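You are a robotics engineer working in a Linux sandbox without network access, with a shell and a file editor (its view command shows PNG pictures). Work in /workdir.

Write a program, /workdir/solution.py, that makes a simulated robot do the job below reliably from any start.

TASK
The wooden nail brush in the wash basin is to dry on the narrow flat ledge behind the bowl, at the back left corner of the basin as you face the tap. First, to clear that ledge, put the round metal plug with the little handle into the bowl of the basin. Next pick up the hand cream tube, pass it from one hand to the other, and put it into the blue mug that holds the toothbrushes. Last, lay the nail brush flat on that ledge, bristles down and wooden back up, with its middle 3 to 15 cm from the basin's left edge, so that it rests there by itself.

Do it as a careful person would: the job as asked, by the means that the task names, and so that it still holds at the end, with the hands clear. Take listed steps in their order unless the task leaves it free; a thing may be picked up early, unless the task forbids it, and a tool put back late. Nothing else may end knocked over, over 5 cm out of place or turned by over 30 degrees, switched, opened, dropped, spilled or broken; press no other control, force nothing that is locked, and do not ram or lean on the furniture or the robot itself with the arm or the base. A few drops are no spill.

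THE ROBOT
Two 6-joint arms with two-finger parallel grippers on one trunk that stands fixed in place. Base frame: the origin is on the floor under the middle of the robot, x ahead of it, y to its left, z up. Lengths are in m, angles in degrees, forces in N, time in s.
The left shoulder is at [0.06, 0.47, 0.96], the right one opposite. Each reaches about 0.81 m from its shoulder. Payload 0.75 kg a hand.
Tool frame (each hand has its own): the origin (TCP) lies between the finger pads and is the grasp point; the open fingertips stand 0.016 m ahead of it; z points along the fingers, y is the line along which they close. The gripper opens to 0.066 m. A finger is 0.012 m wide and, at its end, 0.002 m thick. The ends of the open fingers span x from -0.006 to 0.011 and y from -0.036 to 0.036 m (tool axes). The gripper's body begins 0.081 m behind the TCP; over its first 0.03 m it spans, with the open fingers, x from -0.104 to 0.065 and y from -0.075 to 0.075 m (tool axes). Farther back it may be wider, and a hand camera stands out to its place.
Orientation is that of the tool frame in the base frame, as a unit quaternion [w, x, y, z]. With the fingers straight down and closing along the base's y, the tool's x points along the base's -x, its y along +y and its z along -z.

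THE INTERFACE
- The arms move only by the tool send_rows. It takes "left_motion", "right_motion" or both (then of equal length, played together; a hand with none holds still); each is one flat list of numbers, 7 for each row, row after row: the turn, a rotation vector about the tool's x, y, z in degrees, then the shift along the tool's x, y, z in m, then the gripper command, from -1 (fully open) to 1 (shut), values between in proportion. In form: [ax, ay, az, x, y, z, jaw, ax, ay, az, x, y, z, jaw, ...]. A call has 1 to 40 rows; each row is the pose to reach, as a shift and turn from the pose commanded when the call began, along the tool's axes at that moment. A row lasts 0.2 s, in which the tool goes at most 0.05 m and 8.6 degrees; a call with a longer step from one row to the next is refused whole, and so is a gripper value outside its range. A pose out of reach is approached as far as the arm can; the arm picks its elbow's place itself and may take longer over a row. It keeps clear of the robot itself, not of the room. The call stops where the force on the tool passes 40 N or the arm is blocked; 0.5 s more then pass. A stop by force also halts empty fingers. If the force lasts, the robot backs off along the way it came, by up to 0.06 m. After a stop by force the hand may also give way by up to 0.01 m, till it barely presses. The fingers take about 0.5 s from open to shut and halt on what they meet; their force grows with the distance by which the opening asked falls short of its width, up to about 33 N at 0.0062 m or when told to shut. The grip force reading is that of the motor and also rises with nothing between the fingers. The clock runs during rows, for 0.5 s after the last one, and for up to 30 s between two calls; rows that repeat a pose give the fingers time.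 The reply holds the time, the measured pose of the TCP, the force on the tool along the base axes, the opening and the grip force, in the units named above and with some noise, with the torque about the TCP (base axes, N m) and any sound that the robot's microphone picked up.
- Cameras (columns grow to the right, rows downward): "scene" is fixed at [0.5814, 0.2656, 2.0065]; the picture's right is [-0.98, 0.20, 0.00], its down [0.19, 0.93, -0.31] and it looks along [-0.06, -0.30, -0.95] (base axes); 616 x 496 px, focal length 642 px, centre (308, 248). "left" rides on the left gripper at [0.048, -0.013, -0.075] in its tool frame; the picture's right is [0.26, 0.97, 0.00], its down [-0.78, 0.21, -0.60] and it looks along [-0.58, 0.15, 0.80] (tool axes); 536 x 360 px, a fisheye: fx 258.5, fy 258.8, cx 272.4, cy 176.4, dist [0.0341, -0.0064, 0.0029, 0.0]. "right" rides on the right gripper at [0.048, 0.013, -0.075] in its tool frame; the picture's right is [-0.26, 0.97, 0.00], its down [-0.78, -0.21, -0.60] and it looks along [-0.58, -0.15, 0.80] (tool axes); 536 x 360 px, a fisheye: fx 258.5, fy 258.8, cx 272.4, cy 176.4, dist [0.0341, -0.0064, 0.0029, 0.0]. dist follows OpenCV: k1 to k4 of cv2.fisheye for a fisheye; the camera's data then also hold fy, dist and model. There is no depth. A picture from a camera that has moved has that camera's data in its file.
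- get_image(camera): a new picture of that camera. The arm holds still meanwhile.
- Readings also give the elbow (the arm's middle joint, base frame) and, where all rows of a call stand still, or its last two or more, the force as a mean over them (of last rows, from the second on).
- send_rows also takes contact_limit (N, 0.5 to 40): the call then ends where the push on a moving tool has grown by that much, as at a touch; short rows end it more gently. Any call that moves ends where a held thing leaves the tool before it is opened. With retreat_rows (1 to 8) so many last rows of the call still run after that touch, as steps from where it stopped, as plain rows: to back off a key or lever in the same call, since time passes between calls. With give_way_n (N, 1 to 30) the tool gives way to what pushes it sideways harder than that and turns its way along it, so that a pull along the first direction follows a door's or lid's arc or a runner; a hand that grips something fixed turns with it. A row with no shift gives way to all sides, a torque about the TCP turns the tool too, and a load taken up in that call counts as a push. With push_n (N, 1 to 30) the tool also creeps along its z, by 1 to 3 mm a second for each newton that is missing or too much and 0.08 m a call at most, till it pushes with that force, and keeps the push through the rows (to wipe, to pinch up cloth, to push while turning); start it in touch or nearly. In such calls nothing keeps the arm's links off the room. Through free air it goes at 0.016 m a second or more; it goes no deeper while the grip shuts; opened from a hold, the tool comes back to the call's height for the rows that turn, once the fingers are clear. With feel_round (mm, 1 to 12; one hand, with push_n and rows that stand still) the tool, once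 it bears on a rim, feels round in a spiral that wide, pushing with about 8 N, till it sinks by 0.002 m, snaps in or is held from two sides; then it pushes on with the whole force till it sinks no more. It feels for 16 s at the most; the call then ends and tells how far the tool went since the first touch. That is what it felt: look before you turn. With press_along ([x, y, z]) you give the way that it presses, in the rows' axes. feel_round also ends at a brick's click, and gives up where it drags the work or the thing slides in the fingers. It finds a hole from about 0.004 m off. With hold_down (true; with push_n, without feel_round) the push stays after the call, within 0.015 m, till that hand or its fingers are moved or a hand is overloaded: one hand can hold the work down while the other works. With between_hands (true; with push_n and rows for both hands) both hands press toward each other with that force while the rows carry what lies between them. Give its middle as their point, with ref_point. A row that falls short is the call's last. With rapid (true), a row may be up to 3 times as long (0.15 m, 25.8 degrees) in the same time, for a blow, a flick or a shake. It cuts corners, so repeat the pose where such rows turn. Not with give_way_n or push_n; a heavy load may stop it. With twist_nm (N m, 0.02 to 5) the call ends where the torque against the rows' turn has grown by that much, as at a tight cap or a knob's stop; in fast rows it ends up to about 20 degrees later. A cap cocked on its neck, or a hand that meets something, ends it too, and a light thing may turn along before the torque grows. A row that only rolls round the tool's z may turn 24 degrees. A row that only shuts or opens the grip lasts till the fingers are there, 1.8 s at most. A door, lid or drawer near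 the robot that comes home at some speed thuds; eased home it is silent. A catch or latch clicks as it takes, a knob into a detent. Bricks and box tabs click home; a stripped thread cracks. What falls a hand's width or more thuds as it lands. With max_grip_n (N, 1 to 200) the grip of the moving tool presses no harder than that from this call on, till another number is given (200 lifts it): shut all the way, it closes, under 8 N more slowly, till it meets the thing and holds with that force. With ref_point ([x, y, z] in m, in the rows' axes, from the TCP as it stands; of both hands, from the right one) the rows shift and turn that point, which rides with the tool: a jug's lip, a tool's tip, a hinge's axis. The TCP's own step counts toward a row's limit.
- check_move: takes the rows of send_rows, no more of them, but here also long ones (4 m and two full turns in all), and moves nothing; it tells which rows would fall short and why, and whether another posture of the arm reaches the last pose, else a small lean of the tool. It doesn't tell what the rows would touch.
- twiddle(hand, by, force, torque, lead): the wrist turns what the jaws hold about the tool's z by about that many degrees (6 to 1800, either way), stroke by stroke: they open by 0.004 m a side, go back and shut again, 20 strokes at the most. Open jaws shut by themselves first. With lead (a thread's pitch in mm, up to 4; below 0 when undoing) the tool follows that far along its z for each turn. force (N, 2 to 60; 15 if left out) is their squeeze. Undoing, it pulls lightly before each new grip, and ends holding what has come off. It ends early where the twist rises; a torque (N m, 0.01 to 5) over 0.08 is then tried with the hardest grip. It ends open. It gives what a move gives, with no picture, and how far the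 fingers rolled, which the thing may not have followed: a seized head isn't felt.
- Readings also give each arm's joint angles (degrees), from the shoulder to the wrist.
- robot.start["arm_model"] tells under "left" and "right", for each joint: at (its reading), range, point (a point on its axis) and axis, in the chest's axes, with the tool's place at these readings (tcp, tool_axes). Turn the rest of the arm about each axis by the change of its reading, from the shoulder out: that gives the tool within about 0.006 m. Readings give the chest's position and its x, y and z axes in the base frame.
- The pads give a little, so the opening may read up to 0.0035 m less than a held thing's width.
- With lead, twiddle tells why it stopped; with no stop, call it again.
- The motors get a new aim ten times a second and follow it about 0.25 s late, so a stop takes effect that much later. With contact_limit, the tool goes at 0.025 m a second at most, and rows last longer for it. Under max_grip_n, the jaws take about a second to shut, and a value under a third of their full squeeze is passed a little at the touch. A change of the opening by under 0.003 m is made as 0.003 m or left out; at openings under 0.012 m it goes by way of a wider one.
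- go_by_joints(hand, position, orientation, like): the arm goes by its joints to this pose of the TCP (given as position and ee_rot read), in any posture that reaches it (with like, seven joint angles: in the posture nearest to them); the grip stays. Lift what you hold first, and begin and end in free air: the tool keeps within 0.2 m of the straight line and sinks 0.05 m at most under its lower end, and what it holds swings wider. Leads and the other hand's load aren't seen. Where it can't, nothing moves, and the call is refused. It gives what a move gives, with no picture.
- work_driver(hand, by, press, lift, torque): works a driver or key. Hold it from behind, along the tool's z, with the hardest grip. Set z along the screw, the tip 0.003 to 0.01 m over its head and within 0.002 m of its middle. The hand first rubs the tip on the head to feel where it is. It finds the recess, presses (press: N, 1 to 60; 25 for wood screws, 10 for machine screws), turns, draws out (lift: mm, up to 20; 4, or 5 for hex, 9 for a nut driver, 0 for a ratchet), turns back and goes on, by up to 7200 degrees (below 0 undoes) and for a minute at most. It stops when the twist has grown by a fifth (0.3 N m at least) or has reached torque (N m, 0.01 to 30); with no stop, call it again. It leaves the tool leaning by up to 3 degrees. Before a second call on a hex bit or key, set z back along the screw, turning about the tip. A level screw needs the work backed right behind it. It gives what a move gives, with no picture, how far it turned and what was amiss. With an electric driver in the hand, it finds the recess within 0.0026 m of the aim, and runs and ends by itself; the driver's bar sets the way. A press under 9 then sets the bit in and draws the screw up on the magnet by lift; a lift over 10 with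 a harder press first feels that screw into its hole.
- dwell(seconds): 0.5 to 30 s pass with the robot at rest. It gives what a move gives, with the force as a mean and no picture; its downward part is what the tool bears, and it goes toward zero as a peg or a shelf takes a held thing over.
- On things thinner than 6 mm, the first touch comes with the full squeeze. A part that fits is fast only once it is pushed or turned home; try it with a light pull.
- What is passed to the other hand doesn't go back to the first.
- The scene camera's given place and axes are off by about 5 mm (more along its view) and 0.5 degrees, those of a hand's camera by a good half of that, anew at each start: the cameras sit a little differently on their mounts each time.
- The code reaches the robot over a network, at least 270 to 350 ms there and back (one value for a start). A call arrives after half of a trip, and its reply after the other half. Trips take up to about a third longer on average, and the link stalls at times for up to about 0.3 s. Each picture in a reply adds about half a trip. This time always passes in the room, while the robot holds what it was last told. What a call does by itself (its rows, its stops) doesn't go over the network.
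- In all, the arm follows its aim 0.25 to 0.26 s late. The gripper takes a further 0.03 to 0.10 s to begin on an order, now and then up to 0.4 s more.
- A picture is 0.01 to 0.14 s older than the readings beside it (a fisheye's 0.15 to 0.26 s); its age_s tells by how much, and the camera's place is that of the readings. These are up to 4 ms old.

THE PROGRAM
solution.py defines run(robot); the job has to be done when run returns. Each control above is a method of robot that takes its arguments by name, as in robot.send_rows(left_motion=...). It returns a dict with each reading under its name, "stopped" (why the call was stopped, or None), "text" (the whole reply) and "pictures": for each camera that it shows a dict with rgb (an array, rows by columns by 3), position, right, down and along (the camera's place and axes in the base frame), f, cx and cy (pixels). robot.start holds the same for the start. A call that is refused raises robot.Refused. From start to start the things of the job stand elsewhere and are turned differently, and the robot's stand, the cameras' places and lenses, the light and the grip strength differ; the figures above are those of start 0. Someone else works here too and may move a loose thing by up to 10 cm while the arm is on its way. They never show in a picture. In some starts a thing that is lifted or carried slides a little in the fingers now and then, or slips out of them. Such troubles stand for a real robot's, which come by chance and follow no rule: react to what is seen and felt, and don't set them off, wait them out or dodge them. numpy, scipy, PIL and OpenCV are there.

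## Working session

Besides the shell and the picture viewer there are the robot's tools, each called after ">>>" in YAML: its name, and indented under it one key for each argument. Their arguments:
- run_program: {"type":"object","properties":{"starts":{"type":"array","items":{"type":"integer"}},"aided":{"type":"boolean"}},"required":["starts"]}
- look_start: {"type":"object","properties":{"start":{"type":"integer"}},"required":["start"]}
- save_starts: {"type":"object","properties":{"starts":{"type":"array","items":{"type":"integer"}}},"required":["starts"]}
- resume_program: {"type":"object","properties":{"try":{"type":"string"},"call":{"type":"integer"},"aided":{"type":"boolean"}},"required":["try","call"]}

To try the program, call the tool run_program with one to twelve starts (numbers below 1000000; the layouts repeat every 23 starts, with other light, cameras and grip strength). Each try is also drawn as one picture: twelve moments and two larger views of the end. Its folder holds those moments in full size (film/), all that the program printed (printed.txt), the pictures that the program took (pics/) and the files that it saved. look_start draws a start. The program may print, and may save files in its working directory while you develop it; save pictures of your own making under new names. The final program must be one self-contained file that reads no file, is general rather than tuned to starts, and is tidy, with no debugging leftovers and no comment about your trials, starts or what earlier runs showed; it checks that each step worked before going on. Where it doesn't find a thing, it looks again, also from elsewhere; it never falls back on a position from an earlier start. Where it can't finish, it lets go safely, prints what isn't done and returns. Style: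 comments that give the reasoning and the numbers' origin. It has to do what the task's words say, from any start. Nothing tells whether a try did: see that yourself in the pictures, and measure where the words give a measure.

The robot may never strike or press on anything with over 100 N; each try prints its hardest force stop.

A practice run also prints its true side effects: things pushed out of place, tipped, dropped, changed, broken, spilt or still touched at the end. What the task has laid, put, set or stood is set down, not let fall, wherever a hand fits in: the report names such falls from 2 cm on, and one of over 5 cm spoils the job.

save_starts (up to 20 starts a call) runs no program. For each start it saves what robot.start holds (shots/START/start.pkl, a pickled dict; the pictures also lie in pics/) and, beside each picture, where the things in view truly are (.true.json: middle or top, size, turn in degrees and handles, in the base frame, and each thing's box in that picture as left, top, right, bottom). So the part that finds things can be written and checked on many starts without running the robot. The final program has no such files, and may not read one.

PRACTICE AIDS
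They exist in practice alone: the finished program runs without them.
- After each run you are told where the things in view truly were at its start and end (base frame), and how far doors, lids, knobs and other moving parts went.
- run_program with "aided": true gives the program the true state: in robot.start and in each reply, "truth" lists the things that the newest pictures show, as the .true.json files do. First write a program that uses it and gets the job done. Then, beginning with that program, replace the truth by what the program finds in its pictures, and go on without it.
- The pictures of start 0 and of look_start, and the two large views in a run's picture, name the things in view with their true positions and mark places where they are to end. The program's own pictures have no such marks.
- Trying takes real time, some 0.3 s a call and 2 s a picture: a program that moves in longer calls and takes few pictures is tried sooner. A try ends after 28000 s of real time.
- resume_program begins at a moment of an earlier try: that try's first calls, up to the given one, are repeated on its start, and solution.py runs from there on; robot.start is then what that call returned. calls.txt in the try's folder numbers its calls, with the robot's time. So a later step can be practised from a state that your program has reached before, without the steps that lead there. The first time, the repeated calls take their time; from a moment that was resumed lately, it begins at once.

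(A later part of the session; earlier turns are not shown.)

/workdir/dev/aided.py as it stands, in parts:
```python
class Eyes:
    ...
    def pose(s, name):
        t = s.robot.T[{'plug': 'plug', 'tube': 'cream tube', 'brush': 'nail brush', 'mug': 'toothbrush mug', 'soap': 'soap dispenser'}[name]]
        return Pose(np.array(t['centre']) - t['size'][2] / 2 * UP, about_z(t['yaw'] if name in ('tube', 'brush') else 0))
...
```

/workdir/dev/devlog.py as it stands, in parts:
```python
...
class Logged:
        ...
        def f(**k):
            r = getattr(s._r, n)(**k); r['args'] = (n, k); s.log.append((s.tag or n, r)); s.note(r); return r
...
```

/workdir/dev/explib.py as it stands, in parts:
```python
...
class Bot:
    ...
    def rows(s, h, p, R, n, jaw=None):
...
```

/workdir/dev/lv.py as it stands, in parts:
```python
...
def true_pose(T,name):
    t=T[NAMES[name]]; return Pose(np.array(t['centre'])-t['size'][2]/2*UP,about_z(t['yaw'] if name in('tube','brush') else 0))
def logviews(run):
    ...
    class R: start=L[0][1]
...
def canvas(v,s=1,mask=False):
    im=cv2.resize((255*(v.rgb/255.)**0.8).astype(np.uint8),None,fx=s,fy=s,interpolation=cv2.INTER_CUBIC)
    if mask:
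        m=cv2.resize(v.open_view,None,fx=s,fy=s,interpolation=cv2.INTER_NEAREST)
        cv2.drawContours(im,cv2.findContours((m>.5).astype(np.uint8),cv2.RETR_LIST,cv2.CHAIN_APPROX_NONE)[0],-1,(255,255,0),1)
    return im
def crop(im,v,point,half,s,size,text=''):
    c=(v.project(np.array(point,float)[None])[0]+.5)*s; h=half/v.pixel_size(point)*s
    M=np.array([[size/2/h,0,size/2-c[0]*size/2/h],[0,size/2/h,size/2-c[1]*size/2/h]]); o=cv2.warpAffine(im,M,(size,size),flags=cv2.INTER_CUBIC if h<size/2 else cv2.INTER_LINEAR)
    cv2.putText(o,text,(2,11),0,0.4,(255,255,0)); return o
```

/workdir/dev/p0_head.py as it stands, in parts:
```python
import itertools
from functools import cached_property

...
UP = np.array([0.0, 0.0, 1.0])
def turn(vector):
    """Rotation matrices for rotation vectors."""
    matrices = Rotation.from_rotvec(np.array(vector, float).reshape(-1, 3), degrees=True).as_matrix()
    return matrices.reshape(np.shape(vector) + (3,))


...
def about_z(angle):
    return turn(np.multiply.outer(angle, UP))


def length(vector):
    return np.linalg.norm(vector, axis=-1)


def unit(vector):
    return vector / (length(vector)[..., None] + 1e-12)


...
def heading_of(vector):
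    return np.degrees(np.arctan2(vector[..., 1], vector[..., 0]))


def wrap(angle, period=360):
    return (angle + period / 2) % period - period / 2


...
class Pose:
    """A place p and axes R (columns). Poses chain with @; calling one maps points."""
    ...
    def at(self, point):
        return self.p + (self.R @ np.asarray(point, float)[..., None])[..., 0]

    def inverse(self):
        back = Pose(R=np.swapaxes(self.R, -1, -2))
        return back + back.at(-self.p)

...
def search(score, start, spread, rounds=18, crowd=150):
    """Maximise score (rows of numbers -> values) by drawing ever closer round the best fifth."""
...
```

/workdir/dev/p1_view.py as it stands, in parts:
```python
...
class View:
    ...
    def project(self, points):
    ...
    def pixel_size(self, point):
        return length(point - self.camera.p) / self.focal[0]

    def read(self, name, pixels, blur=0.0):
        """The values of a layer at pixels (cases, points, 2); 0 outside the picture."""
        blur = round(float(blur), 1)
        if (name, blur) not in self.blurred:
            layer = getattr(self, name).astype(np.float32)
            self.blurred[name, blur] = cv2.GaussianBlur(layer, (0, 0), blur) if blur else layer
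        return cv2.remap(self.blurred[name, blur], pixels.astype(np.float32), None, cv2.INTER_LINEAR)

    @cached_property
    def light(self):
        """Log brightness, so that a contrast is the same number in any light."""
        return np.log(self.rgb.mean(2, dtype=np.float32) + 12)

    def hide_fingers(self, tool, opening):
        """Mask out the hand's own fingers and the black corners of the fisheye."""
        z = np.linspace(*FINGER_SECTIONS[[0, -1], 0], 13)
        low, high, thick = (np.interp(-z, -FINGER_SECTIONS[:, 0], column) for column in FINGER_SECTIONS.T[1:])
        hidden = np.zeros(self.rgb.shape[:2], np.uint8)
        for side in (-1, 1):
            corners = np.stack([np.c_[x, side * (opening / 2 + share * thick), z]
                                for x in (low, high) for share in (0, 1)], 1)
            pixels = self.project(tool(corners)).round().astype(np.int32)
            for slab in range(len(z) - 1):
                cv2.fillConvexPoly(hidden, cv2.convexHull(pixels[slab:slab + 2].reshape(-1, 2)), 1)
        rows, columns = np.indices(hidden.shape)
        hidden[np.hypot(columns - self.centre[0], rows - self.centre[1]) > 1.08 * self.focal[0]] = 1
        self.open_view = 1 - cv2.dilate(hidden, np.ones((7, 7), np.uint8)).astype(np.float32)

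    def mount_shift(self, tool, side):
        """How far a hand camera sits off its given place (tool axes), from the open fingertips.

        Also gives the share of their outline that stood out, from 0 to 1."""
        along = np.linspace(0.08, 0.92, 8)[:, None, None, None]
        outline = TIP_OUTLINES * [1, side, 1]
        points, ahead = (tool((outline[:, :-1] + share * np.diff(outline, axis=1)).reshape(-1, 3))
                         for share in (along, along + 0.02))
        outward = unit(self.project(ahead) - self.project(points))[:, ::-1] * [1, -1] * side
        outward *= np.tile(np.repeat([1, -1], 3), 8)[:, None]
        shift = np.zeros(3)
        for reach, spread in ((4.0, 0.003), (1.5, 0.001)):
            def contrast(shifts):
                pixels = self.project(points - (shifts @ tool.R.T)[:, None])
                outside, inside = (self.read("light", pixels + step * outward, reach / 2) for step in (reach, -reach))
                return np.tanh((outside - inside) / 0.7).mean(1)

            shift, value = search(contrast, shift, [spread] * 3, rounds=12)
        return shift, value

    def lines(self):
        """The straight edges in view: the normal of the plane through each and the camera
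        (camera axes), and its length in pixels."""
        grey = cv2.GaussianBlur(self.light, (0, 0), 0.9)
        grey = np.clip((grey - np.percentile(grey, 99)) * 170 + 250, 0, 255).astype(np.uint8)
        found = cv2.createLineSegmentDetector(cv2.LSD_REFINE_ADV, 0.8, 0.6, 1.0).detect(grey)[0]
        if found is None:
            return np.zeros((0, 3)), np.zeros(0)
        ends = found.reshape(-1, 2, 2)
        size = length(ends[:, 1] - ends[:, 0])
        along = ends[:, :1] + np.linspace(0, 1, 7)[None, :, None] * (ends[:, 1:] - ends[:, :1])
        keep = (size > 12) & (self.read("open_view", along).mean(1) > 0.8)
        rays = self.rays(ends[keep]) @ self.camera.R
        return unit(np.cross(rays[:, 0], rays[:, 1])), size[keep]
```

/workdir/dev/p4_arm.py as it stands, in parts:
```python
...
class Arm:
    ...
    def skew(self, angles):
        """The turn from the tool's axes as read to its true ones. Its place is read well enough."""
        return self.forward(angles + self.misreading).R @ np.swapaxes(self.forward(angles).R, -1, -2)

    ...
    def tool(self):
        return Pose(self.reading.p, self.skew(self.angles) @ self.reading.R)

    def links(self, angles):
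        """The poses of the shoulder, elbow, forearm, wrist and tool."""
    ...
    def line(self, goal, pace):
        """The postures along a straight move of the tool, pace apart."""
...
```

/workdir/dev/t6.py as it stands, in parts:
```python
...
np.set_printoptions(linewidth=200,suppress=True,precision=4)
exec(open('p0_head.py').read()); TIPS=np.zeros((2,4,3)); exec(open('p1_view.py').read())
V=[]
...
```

View /tmp/a.png

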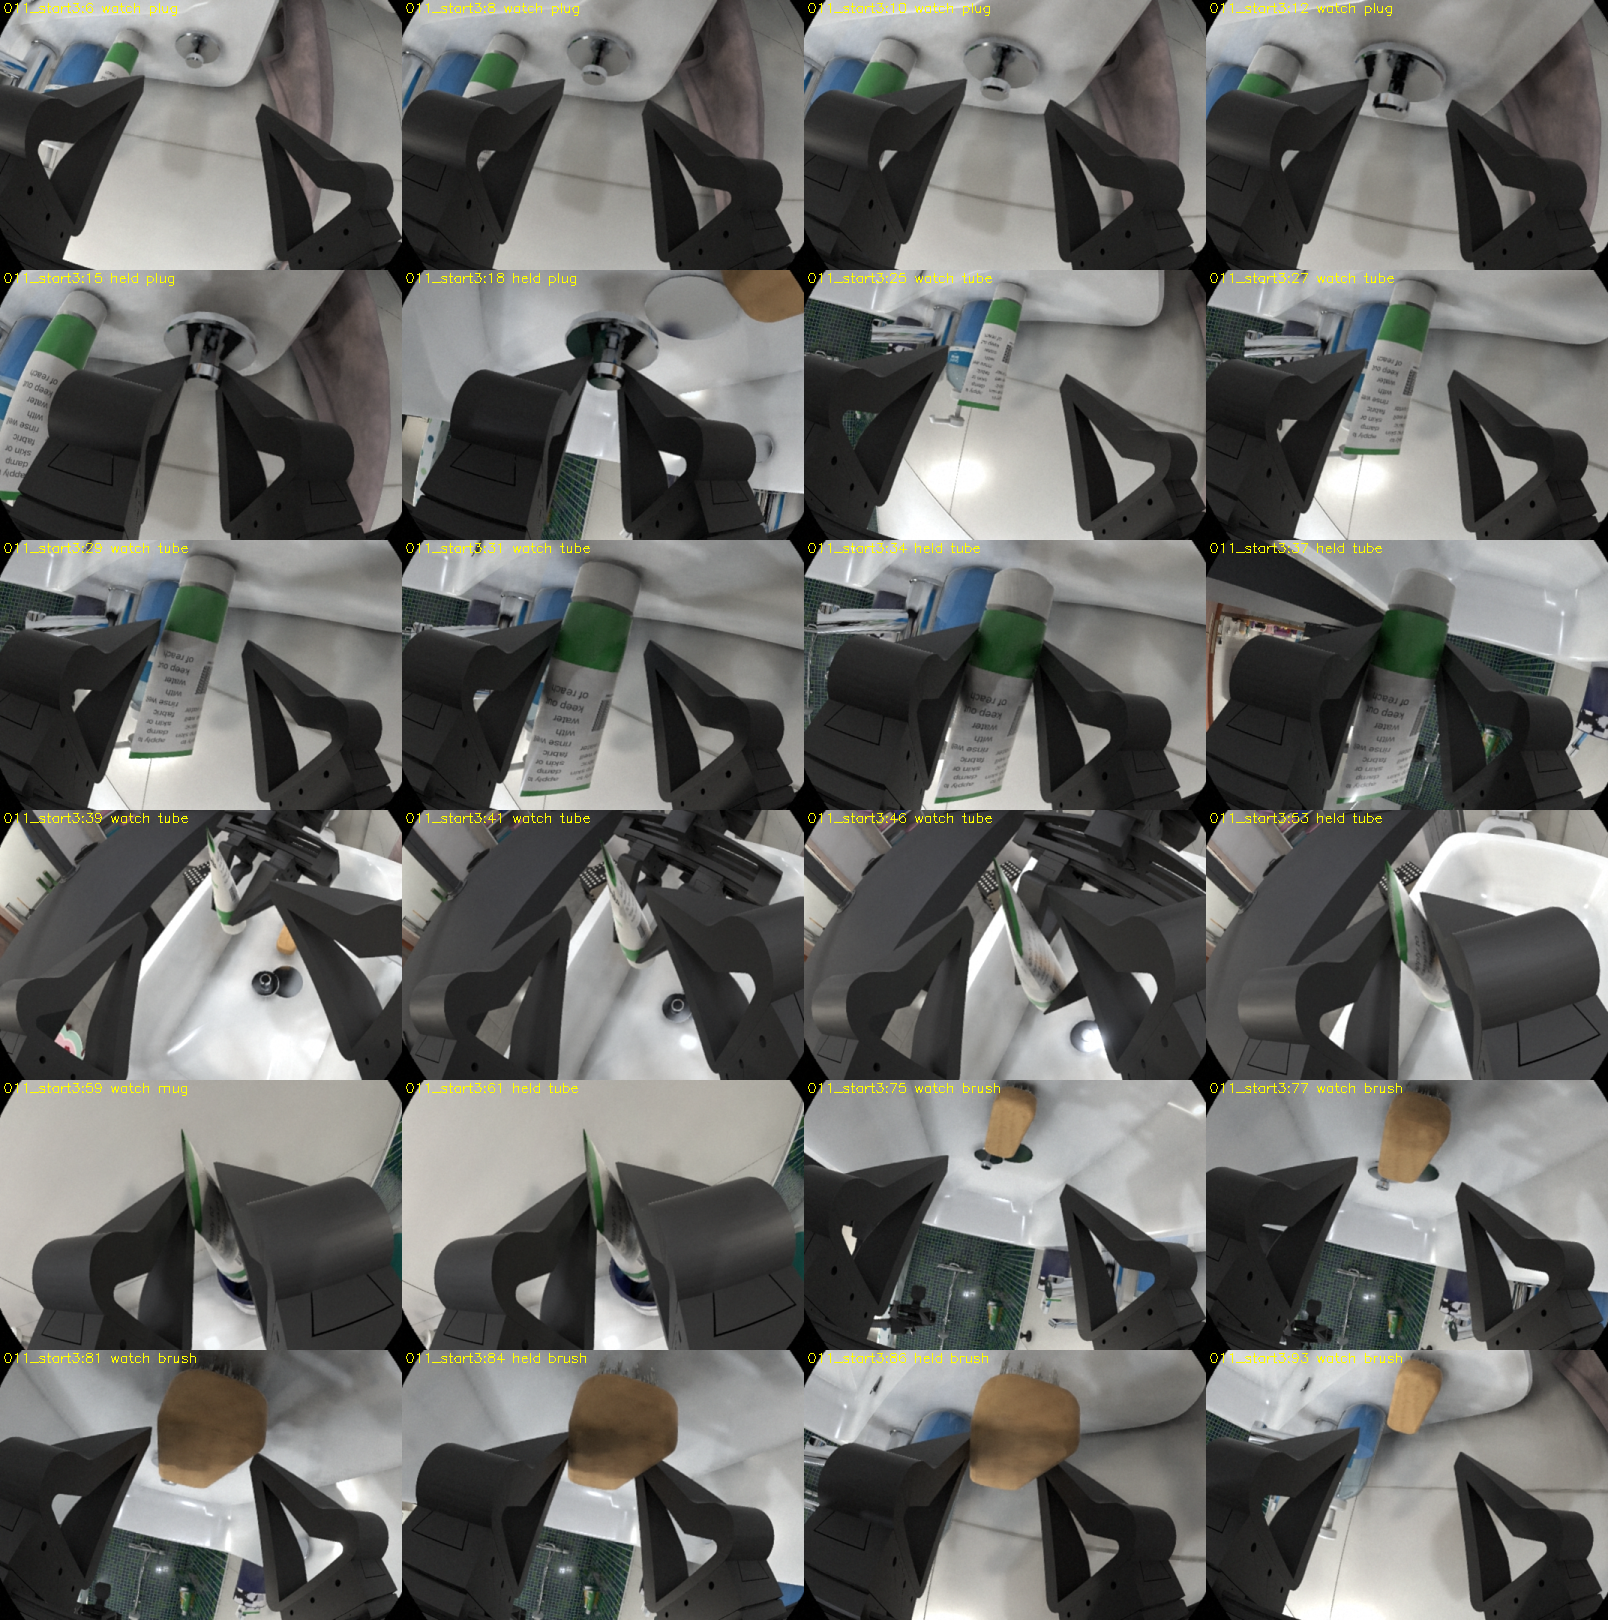

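```bash
cd /workdir/dev; cat > cache.py <<'E'
from lv import *
RUNS=sorted(os.path.basename(r) for r in glob.glob('/workdir/runs/01[01]_*'))
E
cat > t14.py <<'E'
from cache import *
ims=[]
for run in RUNS:
    V=logviews(run); W=[v for v in V if v.tag=='watch plug']; S=[v for v in V if v.cam=='scene']; B=[v for v in V if v.tag=='watch tube' and v.cam=='right']
    for v in (W[0],W[1],W[-1],S[0],S[2] if len(S)>2 else S[-1]):
        p=true_pose(v.T,'plug'); ims.append(crop(canvas(v),v,p.at(0.012*UP),0.045,1,150,run[-7:]))
sheet(ims,10,'/tmp/a.png')
E
python t14.py
```

```text
(no output)
```

View /tmp/a.png

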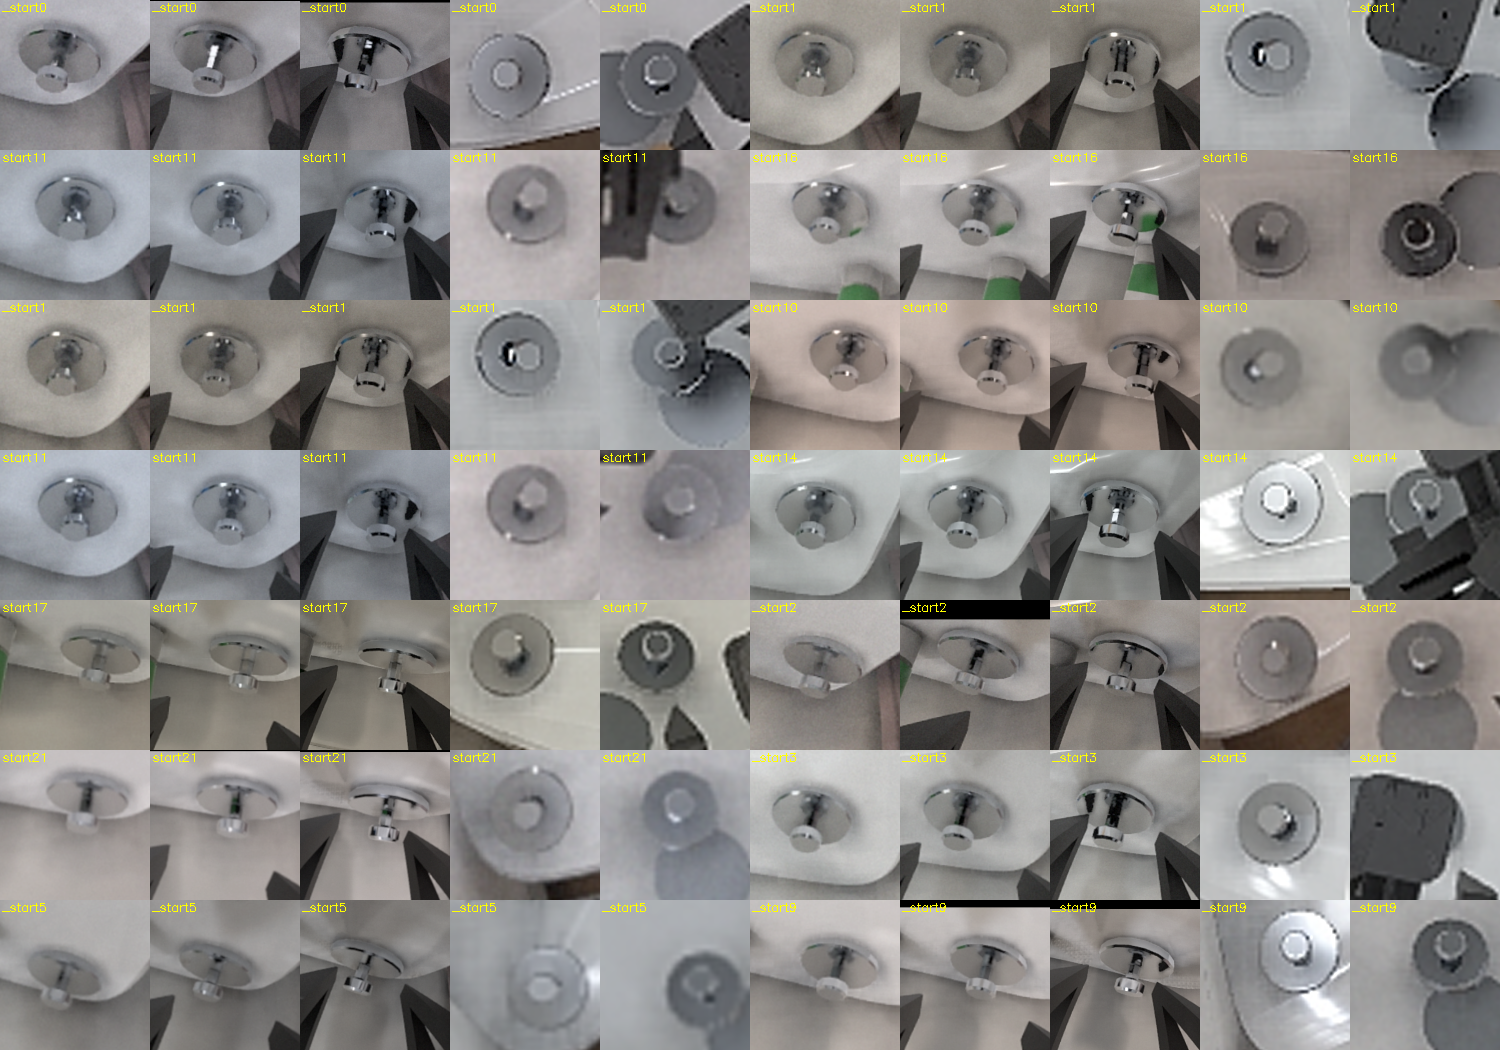

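```bash
cd /workdir/dev; cat > t15.py <<'E'
from cache import *
import matplotlib
E
python -c "import matplotlib" ; cat > t15.py <<'E'
from cache import *
def tint(v):
    l=np.log(cv2.GaussianBlur(v.rgb.astype(np.float32),(0,0),0.6)+12); g=l.mean(2); t=l-g[...,None]
    ok=(g>np.percentile(g,60))&(v.rgb.max(2)<250); return t-np.median(t[ok],0), g-np.median(g[ok])
for run in RUNS[::2]:
    V=logviews(run); S=[v for v in V if v.cam=='scene']
    print(run)
    def stat(v,name,pt,rad,f):
        t,g=tint(v); c=v.project(true_pose(v.T,name).at(pt)[None])[0] if name!='soap' else v.project(np.array([[.688,v.T['wash basin']['top'][1]+.088,.86]]))[0]; r,cc=np.indices(g.shape); m=(np.hypot(cc-c[0],r-c[1])<rad/v.pixel_size(true_pose(v.T,name if name!='soap' else 'mug').p))&(v.open_view>0)
        if not m.any(): return ''
        x=f(t[m]); k=x>max(0.5*np.percentile(x,97),0.05); a=np.c_[t[m][k][:,0]-t[m][k][:,1],t[m][k][:,2]-t[m][k][:,1],g[m][k]]
        return ' '.join('%5.2f..%5.2f'%tuple(np.percentile(a[:,i],[10,90])) for i in range(3))+' n%d'%k.sum() if k.any() else ''
    G=lambda t:t[:,1]-np.maximum(t[:,0],t[:,2]); O=lambda t:t[:,0]-t[:,2]; N=lambda t:t[:,2]-np.maximum(t[:,0],t[:,1])
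    W=[v for v in V if v.tag=='watch tube' and v.cam=='left']; B=[v for v in V if v.tag=='watch brush']; M=[v for v in V if v.tag=='watch mug']
    print(' band ',*[stat(v,'tube',0.032*UP,0.022,G) for v in (S[0],W[0],W[-1])],sep=' | ') if W else 0
    print(' brush',*[stat(v,'brush',0.025*UP,0.04,O) for v in [S[0]]+B[:1]+B[3:4]],sep=' | ')
    print(' mug  ',*[stat(v,'mug',0.07*UP,0.045,N) for v in [S[0]]+M[-1:]+[v for v in V if v.cam=='right'][:1]],sep=' | ')
    print(' soap ',*[stat(v,'soap',0,0.045,N) for v in [S[0]]+W[:1]],sep=' | ')
E
python t15.py
```

```text
010_start0
 band  | -0.10..-0.06 -0.13..-0.06 -0.88..-0.17 n30 | -0.55..-0.40 -0.46..-0.33 -0.85..-0.60 n1196 | -0.61..-0.34 -0.53..-0.31 -1.22..-0.74 n6954
 brush |  0.19.. 0.24 -0.33..-0.26 -0.49..-0.37 n648 |  0.20.. 0.24 -0.34..-0.29 -0.38..-0.24 n4151 |  0.18.. 0.24 -0.33..-0.25 -0.97..-0.37 n16567
 mug   | -0.28..-0.02  0.20.. 0.35 -2.03..-1.04 n660 | -0.37..-0.02  0.21.. 0.36 -2.05..-0.72 n796 | -0.29.. 0.00  0.22.. 0.49 -1.72..-0.84 n155
 soap  | -0.31..-0.15  0.16.. 0.27 -0.86..-0.69 n453 | -0.85..-0.21  0.22.. 0.35 -0.84..-0.46 n1046
010_start11
 brush |  0.17.. 0.22 -0.33..-0.23 -0.45..-0.29 n596
 mug   | -0.23..-0.01  0.39.. 0.74 -2.42..-1.77 n275 | 
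 soap  | -0.36..-0.16  0.17.. 0.29 -0.78..-0.64 n445
011_start1
 band  | -0.23..-0.10 -0.17..-0.08 -0.68..-0.28 n35 | -0.54..-0.36 -0.42..-0.29 -0.81..-0.65 n1172 | -0.64..-0.36 -0.54..-0.31 -1.09..-0.54 n5864
 brush |  0.19.. 0.22 -0.32..-0.25 -0.43..-0.27 n541 |  0.20.. 0.24 -0.35..-0.29 -0.38..-0.20 n4410 |  0.19.. 0.24 -0.34..-0.26 -1.01..-0.42 n16448
 mug   | -0.10.. 0.00  0.41.. 0.76 -2.27..-1.88 n453 | -0.34..-0.03  0.22.. 0.39 -1.91..-0.76 n623 | -0.30..-0.02  0.26.. 0.54 -1.75..-0.88 n126
 soap  | -0.33..-0.17  0.17.. 0.28 -0.70..-0.54 n454 | -0.50..-0.32  0.28.. 0.36 -0.51..-0.42 n1487
011_start11
 band  | -0.18..-0.08 -0.16..-0.07 -0.62..-0.29 n42 | -0.64..-0.49 -0.51..-0.38 -0.91..-0.73 n706 | -0.06..-0.06 -0.05..-0.05 -0.83..-0.83 n1
 brush |  0.17.. 0.22 -0.33..-0.23 -0.45..-0.29 n596
 mug   | -0.23..-0.01  0.39.. 0.74 -2.42..-1.77 n275 | 
 soap  | -0.36..-0.16  0.17.. 0.29 -0.78..-0.64 n445 | -0.51..-0.26  0.25.. 0.37 -0.59..-0.43 n1350
011_start17
 band  | -0.37..-0.21 -0.36..-0.23 -0.71..-0.55 n58 | -0.59..-0.48 -0.52..-0.39 -0.87..-0.76 n703 | -0.66..-0.42 -0.56..-0.32 -1.10..-0.88 n4783
 brush |  0.18.. 0.22 -0.34..-0.25 -0.42..-0.30 n612 |  0.21.. 0.23 -0.34..-0.30 -0.56..-0.24 n4506 |  0.18.. 0.23 -0.33..-0.24 -0.96..-0.32 n16146
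 mug   | -0.16..-0.03  0.38.. 0.69 -2.42..-1.88 n184 | -0.38..-0.03  0.22.. 0.38 -1.67..-0.97 n404 | -0.09..-0.01  0.15.. 0.22 -0.96..-0.76 n468
 soap  | -0.34..-0.17  0.16.. 0.27 -0.82..-0.51 n532 | -0.56..-0.22  0.21.. 0.33 -0.73..-0.41 n1224
011_start21
 band  | -0.09..-0.05 -0.08..-0.06 -0.51..-0.15 n37 | -0.59..-0.48 -0.51..-0.37 -0.89..-0.80 n893 | -0.66..-0.43 -0.57..-0.36 -1.13..-0.88 n6473
 brush |  0.18.. 0.22 -0.33..-0.24 -0.44..-0.32 n592 |  0.19.. 0.22 -0.34..-0.29 -0.52..-0.24 n4614 |  0.18.. 0.22 -0.32..-0.24 -0.93..-0.25 n16067
 mug   | -0.28.. 0.01  0.23.. 0.44 -2.04..-1.27 n522 | -0.31..-0.02  0.28.. 0.67 -2.34..-0.88 n483 | -0.24..-0.02  0.26.. 0.52 -1.68..-0.89 n111
 soap  | -0.33..-0.16  0.17.. 0.27 -0.78..-0.60 n409 | -0.45..-0.26  0.21.. 0.33 -0.60..-0.47 n1272
011_start5
 band  |  | -0.48..-0.37 -0.43..-0.34 -0.88..-0.77 n782 | -0.57..-0.35 -0.51..-0.31 -1.18..-0.85 n4216
 brush |  0.16.. 0.22 -0.32..-0.20 -0.45..-0.32 n247 |  0.21.. 0.23 -0.33..-0.28 -0.34..-0.24 n3120 |  0.19.. 0.24 -0.33..-0.26 -0.86..-0.27 n12315
 mug   | -0.27..-0.01  0.19.. 0.32 -1.88..-0.77 n395 | -0.34..-0.02  0.22.. 0.42 -1.78..-0.68 n524 | -0.32..-0.07  0.31.. 0.68 -1.91..-1.15 n105
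 soap  | -0.32..-0.16  0.16.. 0.27 -0.79..-0.66 n189 | -0.45..-0.24  0.23.. 0.34 -0.59..-0.44 n1685Traceback (most recent call last):
  File "<string>", line 1, in <module>
    import matplotlib
ModuleNotFoundError: No module named 'matplotlib'
```

```bash
cd /workdir/dev; cat > t16.py <<'E'
from cache import *
ims=[]
for run in ['011_start3','011_start5','010_start0']:
    V=logviews(run); S=[v for v in V if v.cam=='scene']; M=[v for v in V if v.tag=='watch mug']; B=[v for v in V if v.tag=='watch brush']; H=[v for v in V if v.tag=='held tube' and v.cam=='left']
    for v in (S[0],S[-1],M[-1],[v for v in V if v.cam=='right'][0],B[0]):
        ims.append(crop(canvas(v),v,true_pose(v.T,'mug').at(0.08*UP),0.10,1,200))
    for v in (S[0],B[0],B[-1]):
        ims.append(crop(canvas(v),v,true_pose(v.T,'brush').at(0.02*UP),0.06,1,200))
sheet(ims,8,'/tmp/a.png')
E
python t16.py
```

```text
(no output)
```

View /tmp/a.png

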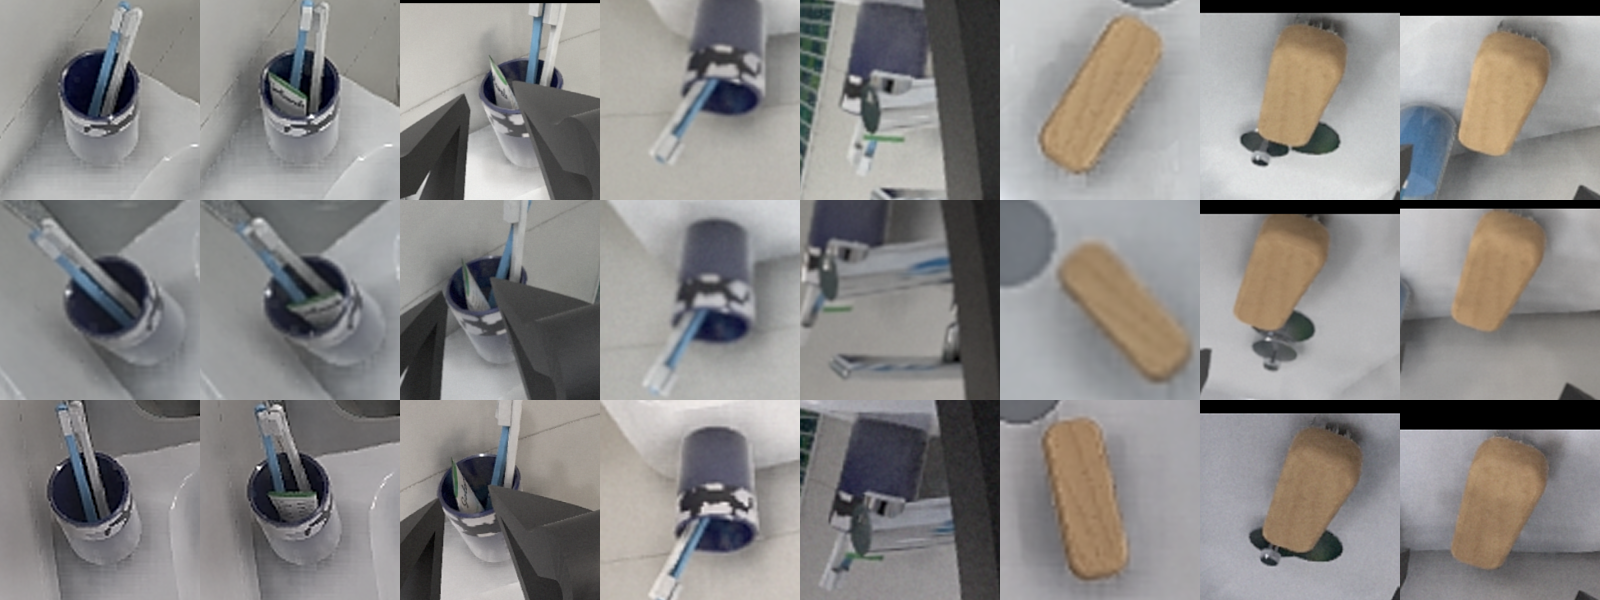

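```bash
cd /workdir/dev; python - <<'E'
s=open('p1_view.py').read()
s=s.replace('''    def hide_fingers(self''','''    @cached_property
    def grain(self):
        """The way that edges run, as a vector at twice their angle: about 1 long on any clear edge."""
        smooth = cv2.GaussianBlur(self.light, (0, 0), 0.8)
        down, right = np.gradient(smooth)
        # Weighed against its neighbourhood, a faint edge counts as much as a strong one; 0.012 is noise.
        scale = 1.5 * cv2.GaussianBlur(down ** 2 + right ** 2, (0, 0), 2) + 0.012 ** 2
        return np.dstack([down ** 2 - right ** 2, -2 * down * right]) * (self.open_view / scale)[..., None]

    @cached_property
    def tints(self):
        """Log red, green and blue, less those of the picture's white (the basin and the tiles)."""
        logs = np.log(self.rgb.astype(np.float32) + 12)
        white = (self.light > np.percentile(self.light, 60)) & (self.rgb.max(2) < 250)
        return np.moveaxis(logs - np.median(logs[white], 0), -1, 0)

    def verdict(self, share):
        """From +1 where a colour is fully there (share 1) to -1 where it is not (share 0).

        Dark pixels tell little against it: they may be a finger that is in the way."""
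        vote = np.clip((share - 0.45) / 0.3, -1, 1)
        doubt = np.clip((self.tints.mean(0) + 1.25) / 0.4, 0.12, 1) * self.open_view
        return np.where(vote > 0, vote, vote * doubt)

    # The divisors are the things' usual differences between the tints.
    @cached_property
    def green(self):
        red, green, blue = self.tints
        return self.verdict(np.minimum((green - red) / 0.42, (green - blue) / 0.36))

    @cached_property
    def wood(self):
        red, green, blue = self.tints
        return self.verdict(np.minimum((red - green) / 0.2, (green - blue) / 0.28))

    @cached_property
    def sky_blue(self):
        red, green, blue = self.tints
        return self.verdict(np.minimum((green - red) / 0.25, (blue - green) / 0.23))

    @cached_property
    def navy(self):
        red, green, blue = self.tints
        return np.clip(np.minimum((blue - np.maximum(red, green) - 0.1) / 0.1, (-green - 0.7) / 0.4), -0.7, 1)

    def hide_fingers(self''')
open('p1_view.py','w').write(s)
E
cat > p2_things.py <<'E'


# ---------------------------------------------------------------- what things look like
# A look is a list of parts. Given a picture and poses, a part tells for each pose how much of it
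# the picture bears out and how much of it should be in sight, both in pixels of outline or so.


def outline(half_x, half_y, rounding, count):
    """Evenly spaced points round a rectangle with rounded corners, the first being the last."""
    angles = np.radians(np.linspace(0, 90, 9) + np.arange(0, 360, 90)[:, None])
    corners = np.array([[1, 1], [-1, 1], [-1, -1], [1, -1]]) * [half_x - rounding, half_y - rounding]
    ring = corners[:, None] + rounding * np.stack([np.cos(angles), np.sin(angles)], -1)
    ring = np.vstack([[half_x, 0], *ring, [half_x, 0]])
    way = np.r_[0, np.cumsum(length(np.diff(ring, axis=0)))]
    return np.column_stack([np.interp(np.linspace(0, way[-1], count + 1), way, column) for column in ring.T])


def ring(z, half_x, half_y, rounding, count):
    return np.c_[outline(half_x, half_y, rounding, count), np.full(count + 1, z)]


def edge_evidence(view, starts, ends, shown, blur):
    """How well the picture's edges run along short strokes."""
    first, last = view.project(starts), view.project(ends)
    middle, (right, down) = (first + last) / 2, np.moveaxis(unit(last - first), -1, 0)
    grain = view.read("grain", middle, blur) * np.hypot(1, blur / 1.2)  # blurring flattens a thin edge
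    agreement = grain[..., 0] * (right ** 2 - down ** 2) + grain[..., 1] * 2 * right * down
    size = length(last - first) * shown / 4
    return (size * np.minimum(agreement, 1.3)).sum(-1), (size * view.read("open_view", middle)).sum(-1)


class Contour:
    """A level edge that is always in sight."""

    def __init__(self, points):
        self.points = points

    def evidence(self, view, poses, pixel, fine):
        points = poses(self.points)
        return edge_evidence(view, points[:, :-1], points[:, 1:], 1, max(fine / pixel, 0.5))


class Drum:
    """The edges of a cylinder round the thing's axis: its two rims and its two flanks."""

    def __init__(self, radius, low, high):
        self.radius, self.low, self.high = radius, low, high
        self.rims = np.array([ring(z, radius, radius, radius, 28) for z in (low, high)])
        self.heights = np.linspace(low, high, 2 + int(4 * (high - low) / radius))

    def evidence(self, view, poses, pixel, fine):
        eye = poses.inverse().at(view.camera.p)
        side_shows = eye[:, :2] @ self.rims[0, 1:, :2].T > self.radius ** 2
        shown = [side_shows | (eye[:, 2:] < self.low), side_shows | (eye[:, 2:] > self.high)]
        lines = [poses(rim) for rim in self.rims]
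        grazing = np.degrees(np.arccos(np.minimum(self.radius / length(eye[:, :2]), 1)))
        for side in (-1, 1):
            flank = poses @ Pose(R=about_z(heading_of(eye) + side * grazing))
            lines.append(flank(np.outer(self.heights, UP) + [self.radius, 0, 0]))
            shown.append(np.ones((len(eye), len(self.heights) - 1)))
        return edge_evidence(view, np.hstack([line[:, :-1] for line in lines]), np.hstack([line[:, 1:] for line in lines]),
                             np.hstack(shown), max(fine / pixel, 0.5))


class Skin:
    """A surface of one colour, through sections (z, half x, half y, rounding) from the foot up.

    A plain skin is one that does not have that colour; it only counts against a pose."""

    def __init__(self, colour, *sections, plain=False):
        self.colour, self.sections, self.plain = colour, np.array(sections, float), plain

    @cache
    def bits(self, spacing):
        """The middles of small bits of the surface, and their areas as outward vectors."""
        count = 4 * int(1 + self.sections[:, 1:3].sum(1).max() / spacing)
        way = np.r_[0, np.cumsum(np.ceil(length(np.diff(self.sections[:, [0, 2]], axis=0)) / spacing))]
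        rings = np.array([ring(*(np.interp(step, way, column) for column in self.sections.T), count)
                          for step in np.arange(way[-1] + 1)])
        a, b, c, d = rings[:-1, :-1], rings[:-1, 1:], rings[1:, 1:], rings[1:, :-1]
        return (a + b + c + d).reshape(-1, 3) / 4, np.cross(c - a, d - b).reshape(-1, 3) / 2

    def evidence(self, view, poses, pixel, fine):
        spacing = max(2.5 * fine, 0.002) * (2 if self.plain else 1)
        points, areas = self.bits(spacing)
        eye = poses.inverse().at(view.camera.p)
        facing = eye @ areas.T - (points * areas).sum(-1)
        distance = np.sqrt(np.square(eye).sum(-1)[:, None] - 2 * eye @ points.T + np.square(points).sum(-1))
        size = np.maximum(facing, 0) / distance ** 3 * view.focal[0] ** 2  # in pixels
        size *= pixel / np.sqrt(length(areas).sum() / 4)
        pixels = view.project(poses(points))
        votes = view.read(self.colour, pixels, max(fine / pixel, 0.5))
        if self.plain:
            return -(size * np.maximum(votes, 0)).sum(-1), 0
        return (size * votes).sum(-1), (size * view.read("open_view", pixels)).sum(-1)


LOOKS = {
    # Chrome has no colour of its own, so the plug shows by the edges of its disc and its knob.
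    "plug": [Drum(0.024, 0, 0.004), Drum(0.008, 0.018, 0.024)],
    # White with a green band above the cap and a green strip along the crimp.
    "tube": [Skin("green", (0.021, 0.0155, 0.0155, 0.0155), (0.043, 0.017, 0.0145, 0.0145)),
             Skin("green", (0.1205, 0.022, 0.0015, 0.0015), (0.125, 0.022, 0.001, 0.001), (0.125, 0.021, 0, 0)),
             Skin("green", (0.047, 0.017, 0.014, 0.014), (0.115, 0.021, 0.002, 0.002), plain=True),
             Drum(0.0145, 0, 0.018)],
    "brush": [Skin("wood", (0.014, 0.0455, 0.016, 0.009), (0.018, 0.0475, 0.018, 0.011), (0.030, 0.0475, 0.018, 0.011),
                   (0.034, 0.044, 0.015, 0.008), (0.034, 0.03, 0, 0)),
              Skin("wood", (0, 0.03, 0, 0), (0, 0.04, 0.012, 0.005), (0.009, 0.04, 0.012, 0.005), plain=True)],
    # Its glossy outside mirrors the white basin; only its mouth is always dark.
    "mug": [Skin("navy", (0.105, 0.039, 0.039, 0.039), (0.105, 0, 0, 0)), Drum(0.039, 0, 0.105)],
    "soap": [Skin("sky_blue", (0.005, 0.022, 0.032, 0.02), (0.1, 0.022, 0.032, 0.02), (0.1, 0, 0.01, 0))]}


def evidence(look, views, poses, fine):
    """The parts' evidence over all views; fine is the size of detail to heed."""
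    borne_out, in_sight = 0, 0
    for view in views:
        pixel = view.pixel_size(poses.p.mean(0))
        for part in look:
            more, of = part.evidence(view, poses, pixel, fine)
            borne_out, in_sight = borne_out + more, in_sight + of
    return borne_out, in_sight


def fit(look, views, guess, shift, swing, pivot=(0, 0, 0)):
    """The pose that suits the views best, if guess is good to about shift and swing (base axes).

    Also gives the share of what should be in sight that the views bear out."""
    spread = np.r_[np.broadcast_to(shift, 3), np.broadcast_to(swing, 3)]

    def poses(rows):
        return Pose(guess.at(pivot) + rows[:, :3] * spread[:3], turn(rows[:, 3:] * spread[3:]) @ guess.R) @ Pose(np.negative(pivot))

    best = np.zeros(6)
    for fine, width, rounds in ((0.002, 1, 8), (0.0006, 0.3, 10)):
        best = search(lambda rows: evidence(look, views, poses(rows), fine)[0] - np.square(rows).sum(-1) / 2,
                      best, [width] * 6, rounds)[0]
    borne_out, in_sight = evidence(look, views, poses(best[None]), fine)
    return poses(best[None])[0], float(borne_out[0] / (in_sight[0] + 10))
E
sed -i 's/from functools import cached_property/from functools import cache, cached_property/' p0_head.py
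cat > pool.py <<'E'
from lv import *
def line_terms(v):
    n,size=v.lines(); n=n@v.camera.R.T
    ch=v.arm.links(v.angles); J=np.radians(np.array([UP,ch[0].y,ch[1].y,ch[2].z,ch[3].y,ch[4].z]))
    return n, np.cross(J[None],n[:,None]), size
def pooled(terms,start=np.zeros(6)):
    n,A,size=(np.concatenate(x) for x in zip(*terms)); slack=np.hypot(0.008,0.7/size); S=np.array([.5,.5,.5,3,3,3])
    def ag(b,w):
        miss=np.abs(n+np.einsum('cj,ljk->clk',b,A)).min(-1); return np.exp(-.5*miss**2/(slack**2+w**2))@np.minimum(size/30,2)/np.sqrt(len(terms))-.5*((b/S)**2).sum(1)
    b=search(lambda t:ag(t,.015),np.zeros(6),S,8,300)[0]; return search(lambda t:ag(t,0),b,S/4,10)[0]
def corrected(run):
    f=f'/tmp/cor_{run}.pkl'; V=logviews(run); B=pickle.load(open(f,'rb')) if os.path.exists(f) else None; new=B is None; B=B or {}
    for c in('left','right'):
        T=[]
        for v in [v for v in V if v.cam==c]:
            if new: T.append(line_terms(v)); B[v.i,c]=pooled(T)
            v.b=v.arm.misreading=B[v.i,c]; sk=v.arm.skew(v.angles); true=Pose(v.tool.p,sk@v.tool.R); v.camera=true@v.tool.inverse()@v.camera; v.tool=true
    pickle.dump(B,open(f,'wb')); return V
RUNS=sorted(os.path.basename(r) for r in glob.glob('/workdir/runs/01[01]_*'))
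if __name__=='__main__':
    for run in RUNS:
        V=corrected(run)
        for c in('left','right'):
            W=[v for v in V if v.cam==c]; print(run,c[0],*[W[min(k,len(W)-1)].b[3:].round(1) for k in (0,1,4,-1)],W[-1].b[:3].round(1))
E
time python pool.py
```

```text
010_start0 l [-0.3  1.9 -4.1] [-0.3  2.8 -3.7] [-0.5  2.9 -3.9] [-0.1  2.5 -4. ] [ 0.2 -0.1 -0.1]
010_start0 r [ 2.  -1.9  3.7] [ 1.9 -2.3  3.6] [ 2.4 -2.2  3.4] [ 2.2 -2.1  3.1] [-0.5  0.1  0.1]
010_start1 l [ 0.9  2.3 -2.8] [ 1.1  2.  -2.8] [ 0.8  2.2 -3. ] [ 0.8  1.8 -2.9] [0.2 0.1 0.1]
010_start1 r [ 1.3 -0.5  3. ] [ 1.3 -0.5  3. ] [ 1.3 -0.5  3. ] [ 1.3 -0.5  3. ] [-0.1 -0.  -0. ]
010_start11 l [ 2.1 -0.1 -1.4] [ 2.4 -0.3 -1.3] [ 2.5 -0.1 -1.4] [ 2.5 -0.  -1.4] [ 0.2 -0.1 -0.1]
010_start11 r [-1.2  0.9  2.8] [-1.2  0.9  2.8] [-1.2  0.9  2.8] [-1.2  0.9  2.8] [-0.1  0.   0. ]
010_start16 l [-0.6 -0.4 -4.2] [-1.  -0.4 -4.5] [-0.9 -0.2 -4.2] [-0.6 -0.5 -3.8] [ 0.5 -0.3 -0.3]
010_start16 r [0.1 0.2 1.5] [ 0.6 -0.2  1.4] [ 0.7 -0.3  1.5] [ 0.6 -0.2  1.5] [-0.2  0.1  0.1]
011_start1 l [ 1.   2.2 -2.8] [ 0.6  2.1 -3. ] [ 0.6  2.1 -3. ] [ 0.8  1.2 -2.9] [0.3 0.3 0.3]
011_start1 r [ 1.3 -0.5  3. ] [ 1.1 -0.5  3. ] [ 1.5 -0.7  2.8] [ 1.1 -0.7  2.8] [-0.2 -0.1 -0.1]
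011_start10 l [ 1.9 -2.7 -2.1] [ 1.6 -2.6 -2.1] [ 1.7 -2.7 -2.1] [ 2.  -2.5 -2.4] [-0.2 -0.1 -0.1]
011_start10 r [ 1.5  0.8 -1.7] [ 1.1  0.3 -2.3] [ 1.1  0.3 -2.4] [ 1.1  0.3 -2.4] [-0.1 -0.1 -0.1]
011_start11 l [ 2.1 -0.1 -1.4] [ 2.3  0.  -1.3] [ 2.5 -0.  -1.3] [ 2.9  0.3 -2.3] [-0.4 -0.1 -0.1]
011_start11 r [-1.2  0.9  2.8] [-1.2  0.9  2.8] [-1.2  0.9  2.8] [-1.2  0.9  2.8] [-0.1  0.   0. ]
011_start14 l [-0.5  0.8 -0.6] [-0.8  0.9 -0.9] [-0.7  1.1 -0.9] [-1.1  0.9 -0.3] [ 0.7 -0.1 -0.1]
011_start14 r [2.2 0.7 2.6] [2.1 0.7 2. ] [2.2 0.6 1.9] [2.3 0.4 1.9] [-0.4 -0.2 -0.2]
011_start17 l [ 3.1 -0.3 -0.7] [ 2.9  0.2 -1. ] [ 3.   0.2 -1.1] [ 3.   0.6 -1.7] [-0.5 -0.3 -0.3]
011_start17 r [3.  0.4 0.4] [ 2.5  0.4 -0.1] [ 2.5  0.5 -0.1] [ 2.6  0.4 -0.6] [-0.3 -0.1 -0.1]
011_start2 l [-1.2 -0.3 -4.2] [-1.2  0.5 -3.7] [-1.2  0.4 -3.7] [-0.9  0.1 -3.9] [ 0.5 -0.2 -0.2]
011_start2 r [ 2.  -0.3 -0.3] [ 1.7  0.  -0.7] [ 1.7 -0.2 -0.8] [ 1.8 -0.4 -1.3] [-0.4  0.   0. ]
011_start21 l [4.1 0.9 1.2] [1.7 2.5 1.7] [2.8 1.1 1.3] [3.2 1.6 0.7] [-0.4 -0.1 -0.1]
011_start21 r [ 1.1  0.4 -1.3] [ 1.2  0.6 -1.5] [ 1.1  0.4 -1.7] [ 1.2  0.3 -1.9] [-0.3 -0.1 -0.1]
011_start3 l [-2.   1.  -0.4] [-1.8  1.1 -0.2] [-1.8  1.5 -0.1] [-1.7  1.  -0.1] [0.4 0.1 0.1]
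011_start3 r [-2.8  1.6  1.1] [-3.2  1.1  1.2] [-3.9  1.1  0.9] [-3.2  1.1  1.5] [0.4 0.1 0.1]
011_start5 l [-3.8 -1.6 -1. ] [-4.4 -1.4 -1.5] [-4.5 -1.3 -1.6] [-4.2 -2.  -1.2] [ 0.4 -0.4 -0.4]
011_start5 r [ 0.4 -1.5  3. ] [ 0.3 -1.9  2.9] [ 0.3 -1.9  2.8] [ 0.4 -1.9  3. ] [-0.1 -0.1 -0.1]
011_start9 l [ 0.3 -1.2 -3.2] [ 0.  -1.  -3.3] [ 0.5 -1.3 -3.4] [ 0.4 -1.3 -3.4] [ 0.1 -0.  -0. ]
011_start9 r [2.2 1.3 0.4] [ 2.   1.1 -0.1] [ 2.   1.1 -0.2] [ 1.8  1.1 -0.4] [-0.4 -0.  -0. ]
real	2m52.903s
user	3m29.600s
sys	0m0.977s
```

```bash
cd /workdir/dev; cat > t17.py <<'E'
from pool import *
rng=np.random.default_rng(0)
name=sys.argv[1]; tag=sys.argv[2].replace('_',' '); cam=sys.argv[3]
H={'plug':.012,'tube':.04,'brush':.024,'mug':.1}
def overlay(im,v,name,P,s=1,col=(255,0,0)):
    for part in LOOKS[name]:
        if isinstance(part,Drum):
            for r in part.rims: dr(im,v,P(r),col,s)
        elif not part.plain:
            for sec in part.sections: dr(im,v,P(ring(*sec,32)),col,s)
ims=[]; E=[]
for run in RUNS:
    V=[v for v in corrected(run) if v.tag==tag and v.cam==cam]; line=run[-7:]
    for v in V[:4]:
        T=true_pose(v.T,name)
        if v.T[NAMES[name]]['tilt']>10: continue
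        g=Pose(T.p+rng.normal(0,1,3)*[.005,.005,.002],about_z(rng.normal(0,8))@T.R); t=time.time()
        P,q=fit(LOOKS[name],[v],g,[.008,.008,.006],[1.5,1.5,15],H[name]*UP); t=time.time()-t
        e=P.at(H[name]*UP)-T.at(H[name]*UP); d=T.at(H[name]*UP)-v.camera.p
        et=e@v.tool.R*1000; line+=' | %3.0f %3.0f %3.0f y%3.0f q%.2f'%(*et,wrap(heading_of(P.x)-heading_of(T.x),180) if name in('tube','brush') else 0,q); E.append((length(d),e@unit(d)*1000,*et))
        im=canvas(v,2); overlay(im,v,name,P,2); ims.append(crop(im,v,P.at((.06 if name=='tube' else H[name])*UP),{'plug':.04,'tube':.08,'brush':.06,'mug':.08}[name],2,190,run[-7:]))
    print(line)
E=np.array(E); print('t',t)
for a,b in((0,.095),(.095,.12),(.12,.15),(.15,.5)):
    k=(E[:,0]>a)&(E[:,0]<b)
    if k.any(): print(a,b,k.sum(),'mean',E[k,1:].mean(0).round(1),'sd',E[k,1:].std(0).round(1))
sheet(ims[:32],8,'/tmp/a.png')
E
python t17.py plug watch_plug left
```

```text
_start0 |   7  -7 -20 y  0 q0.60 |   7  -6 -16 y  0 q0.55 |   6  -7 -10 y  0 q0.62 |   2  -8  -6 y  0 q0.63
_start1 |   6  -4 -17 y  0 q0.62 |   5  -4 -10 y  0 q0.60 |   6  -4 -11 y  0 q0.57 |   3  -4  -4 y  0 q0.59
start11 |   1   2  -2 y  0 q0.68 |   4   2  -6 y  0 q0.58 |   5   3  -6 y  0 q0.56 |   5   2  -5 y  0 q0.53
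start16 |   4  -1  -3 y  0 q0.54 |   3  -1  -2 y  0 q0.62 |   2  -1  -1 y  0 q0.67 |   2  -1  -0 y  0 q0.67
_start1 |   5  -4 -10 y  0 q0.60 |   6  -3 -11 y  0 q0.60 |   6  -4 -10 y  0 q0.62 |   4  -3  -5 y  0 q0.68
start10 |   3   9  -0 y  0 q0.63 |   5   8  -6 y  0 q0.64 |   4   8  -3 y  0 q0.66 |   3  10  -9 y  0 q0.58
start11 |   2   3  -0 y  0 q0.70 |   3   3  -4 y  0 q0.63 |   5   3  -7 y  0 q0.58 |   5   3  -5 y  0 q0.54
start14 |   0  -6  -2 y  0 q0.60 |   4  -6  -8 y  0 q0.66 |   2  -6  -5 y  0 q0.69 |   2  -6  -4 y  0 q0.73
start17 |   7  10 -10 y  0 q0.60 |   5  11  -3 y  0 q0.57 |   4  11  -2 y  0 q0.49 |  10  12 -18 y  0 q0.65
_start2 |  -1  -2   1 y  0 q0.66 |   1  -3  -2 y  0 q0.68 |   7  -2 -18 y  0 q0.59 |   6  -3 -11 y  0 q0.61
start21 |  10   7 -12 y  0 q0.55 |   7   5 -15 y  0 q0.51 |   5   7  -1 y  0 q0.55 |   5   7   0 y  0 q0.62
_start3 |   3  -9 -13 y  0 q0.62 |   4  -9 -13 y  0 q0.67 |   1  -8  -5 y  0 q0.71 |   2  -8  -7 y  0 q0.62
_start5 |  -3 -10  -7 y  0 q0.62 |  -1  -7 -14 y  0 q0.47 |  -3 -10   1 y  0 q0.51 |  -4  -9   6 y  0 q0.58
_start9 |   2   3 -10 y  0 q0.57 |   4   3 -13 y  0 q0.49 |   0   4   2 y  0 q0.63 |  -1   4   1 y  0 q0.63
t 0.07730555534362793
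0 0.095 6 mean [-5.3  3.4  1.4 -4.4] sd [6.9 3.3 7.  6.6]
0.095 0.12 15 mean [-5.4  3.4 -0.7 -4.4] sd [4.9 2.5 6.2 4.6]
0.12 0.15 20 mean [-8.5  3.7 -0.6 -7.7] sd [5.1 2.4 6.  4.9]
0.15 0.5 15 mean [-8.9  3.6 -0.8 -8.3] sd [7.  3.4 6.  6.6]
```

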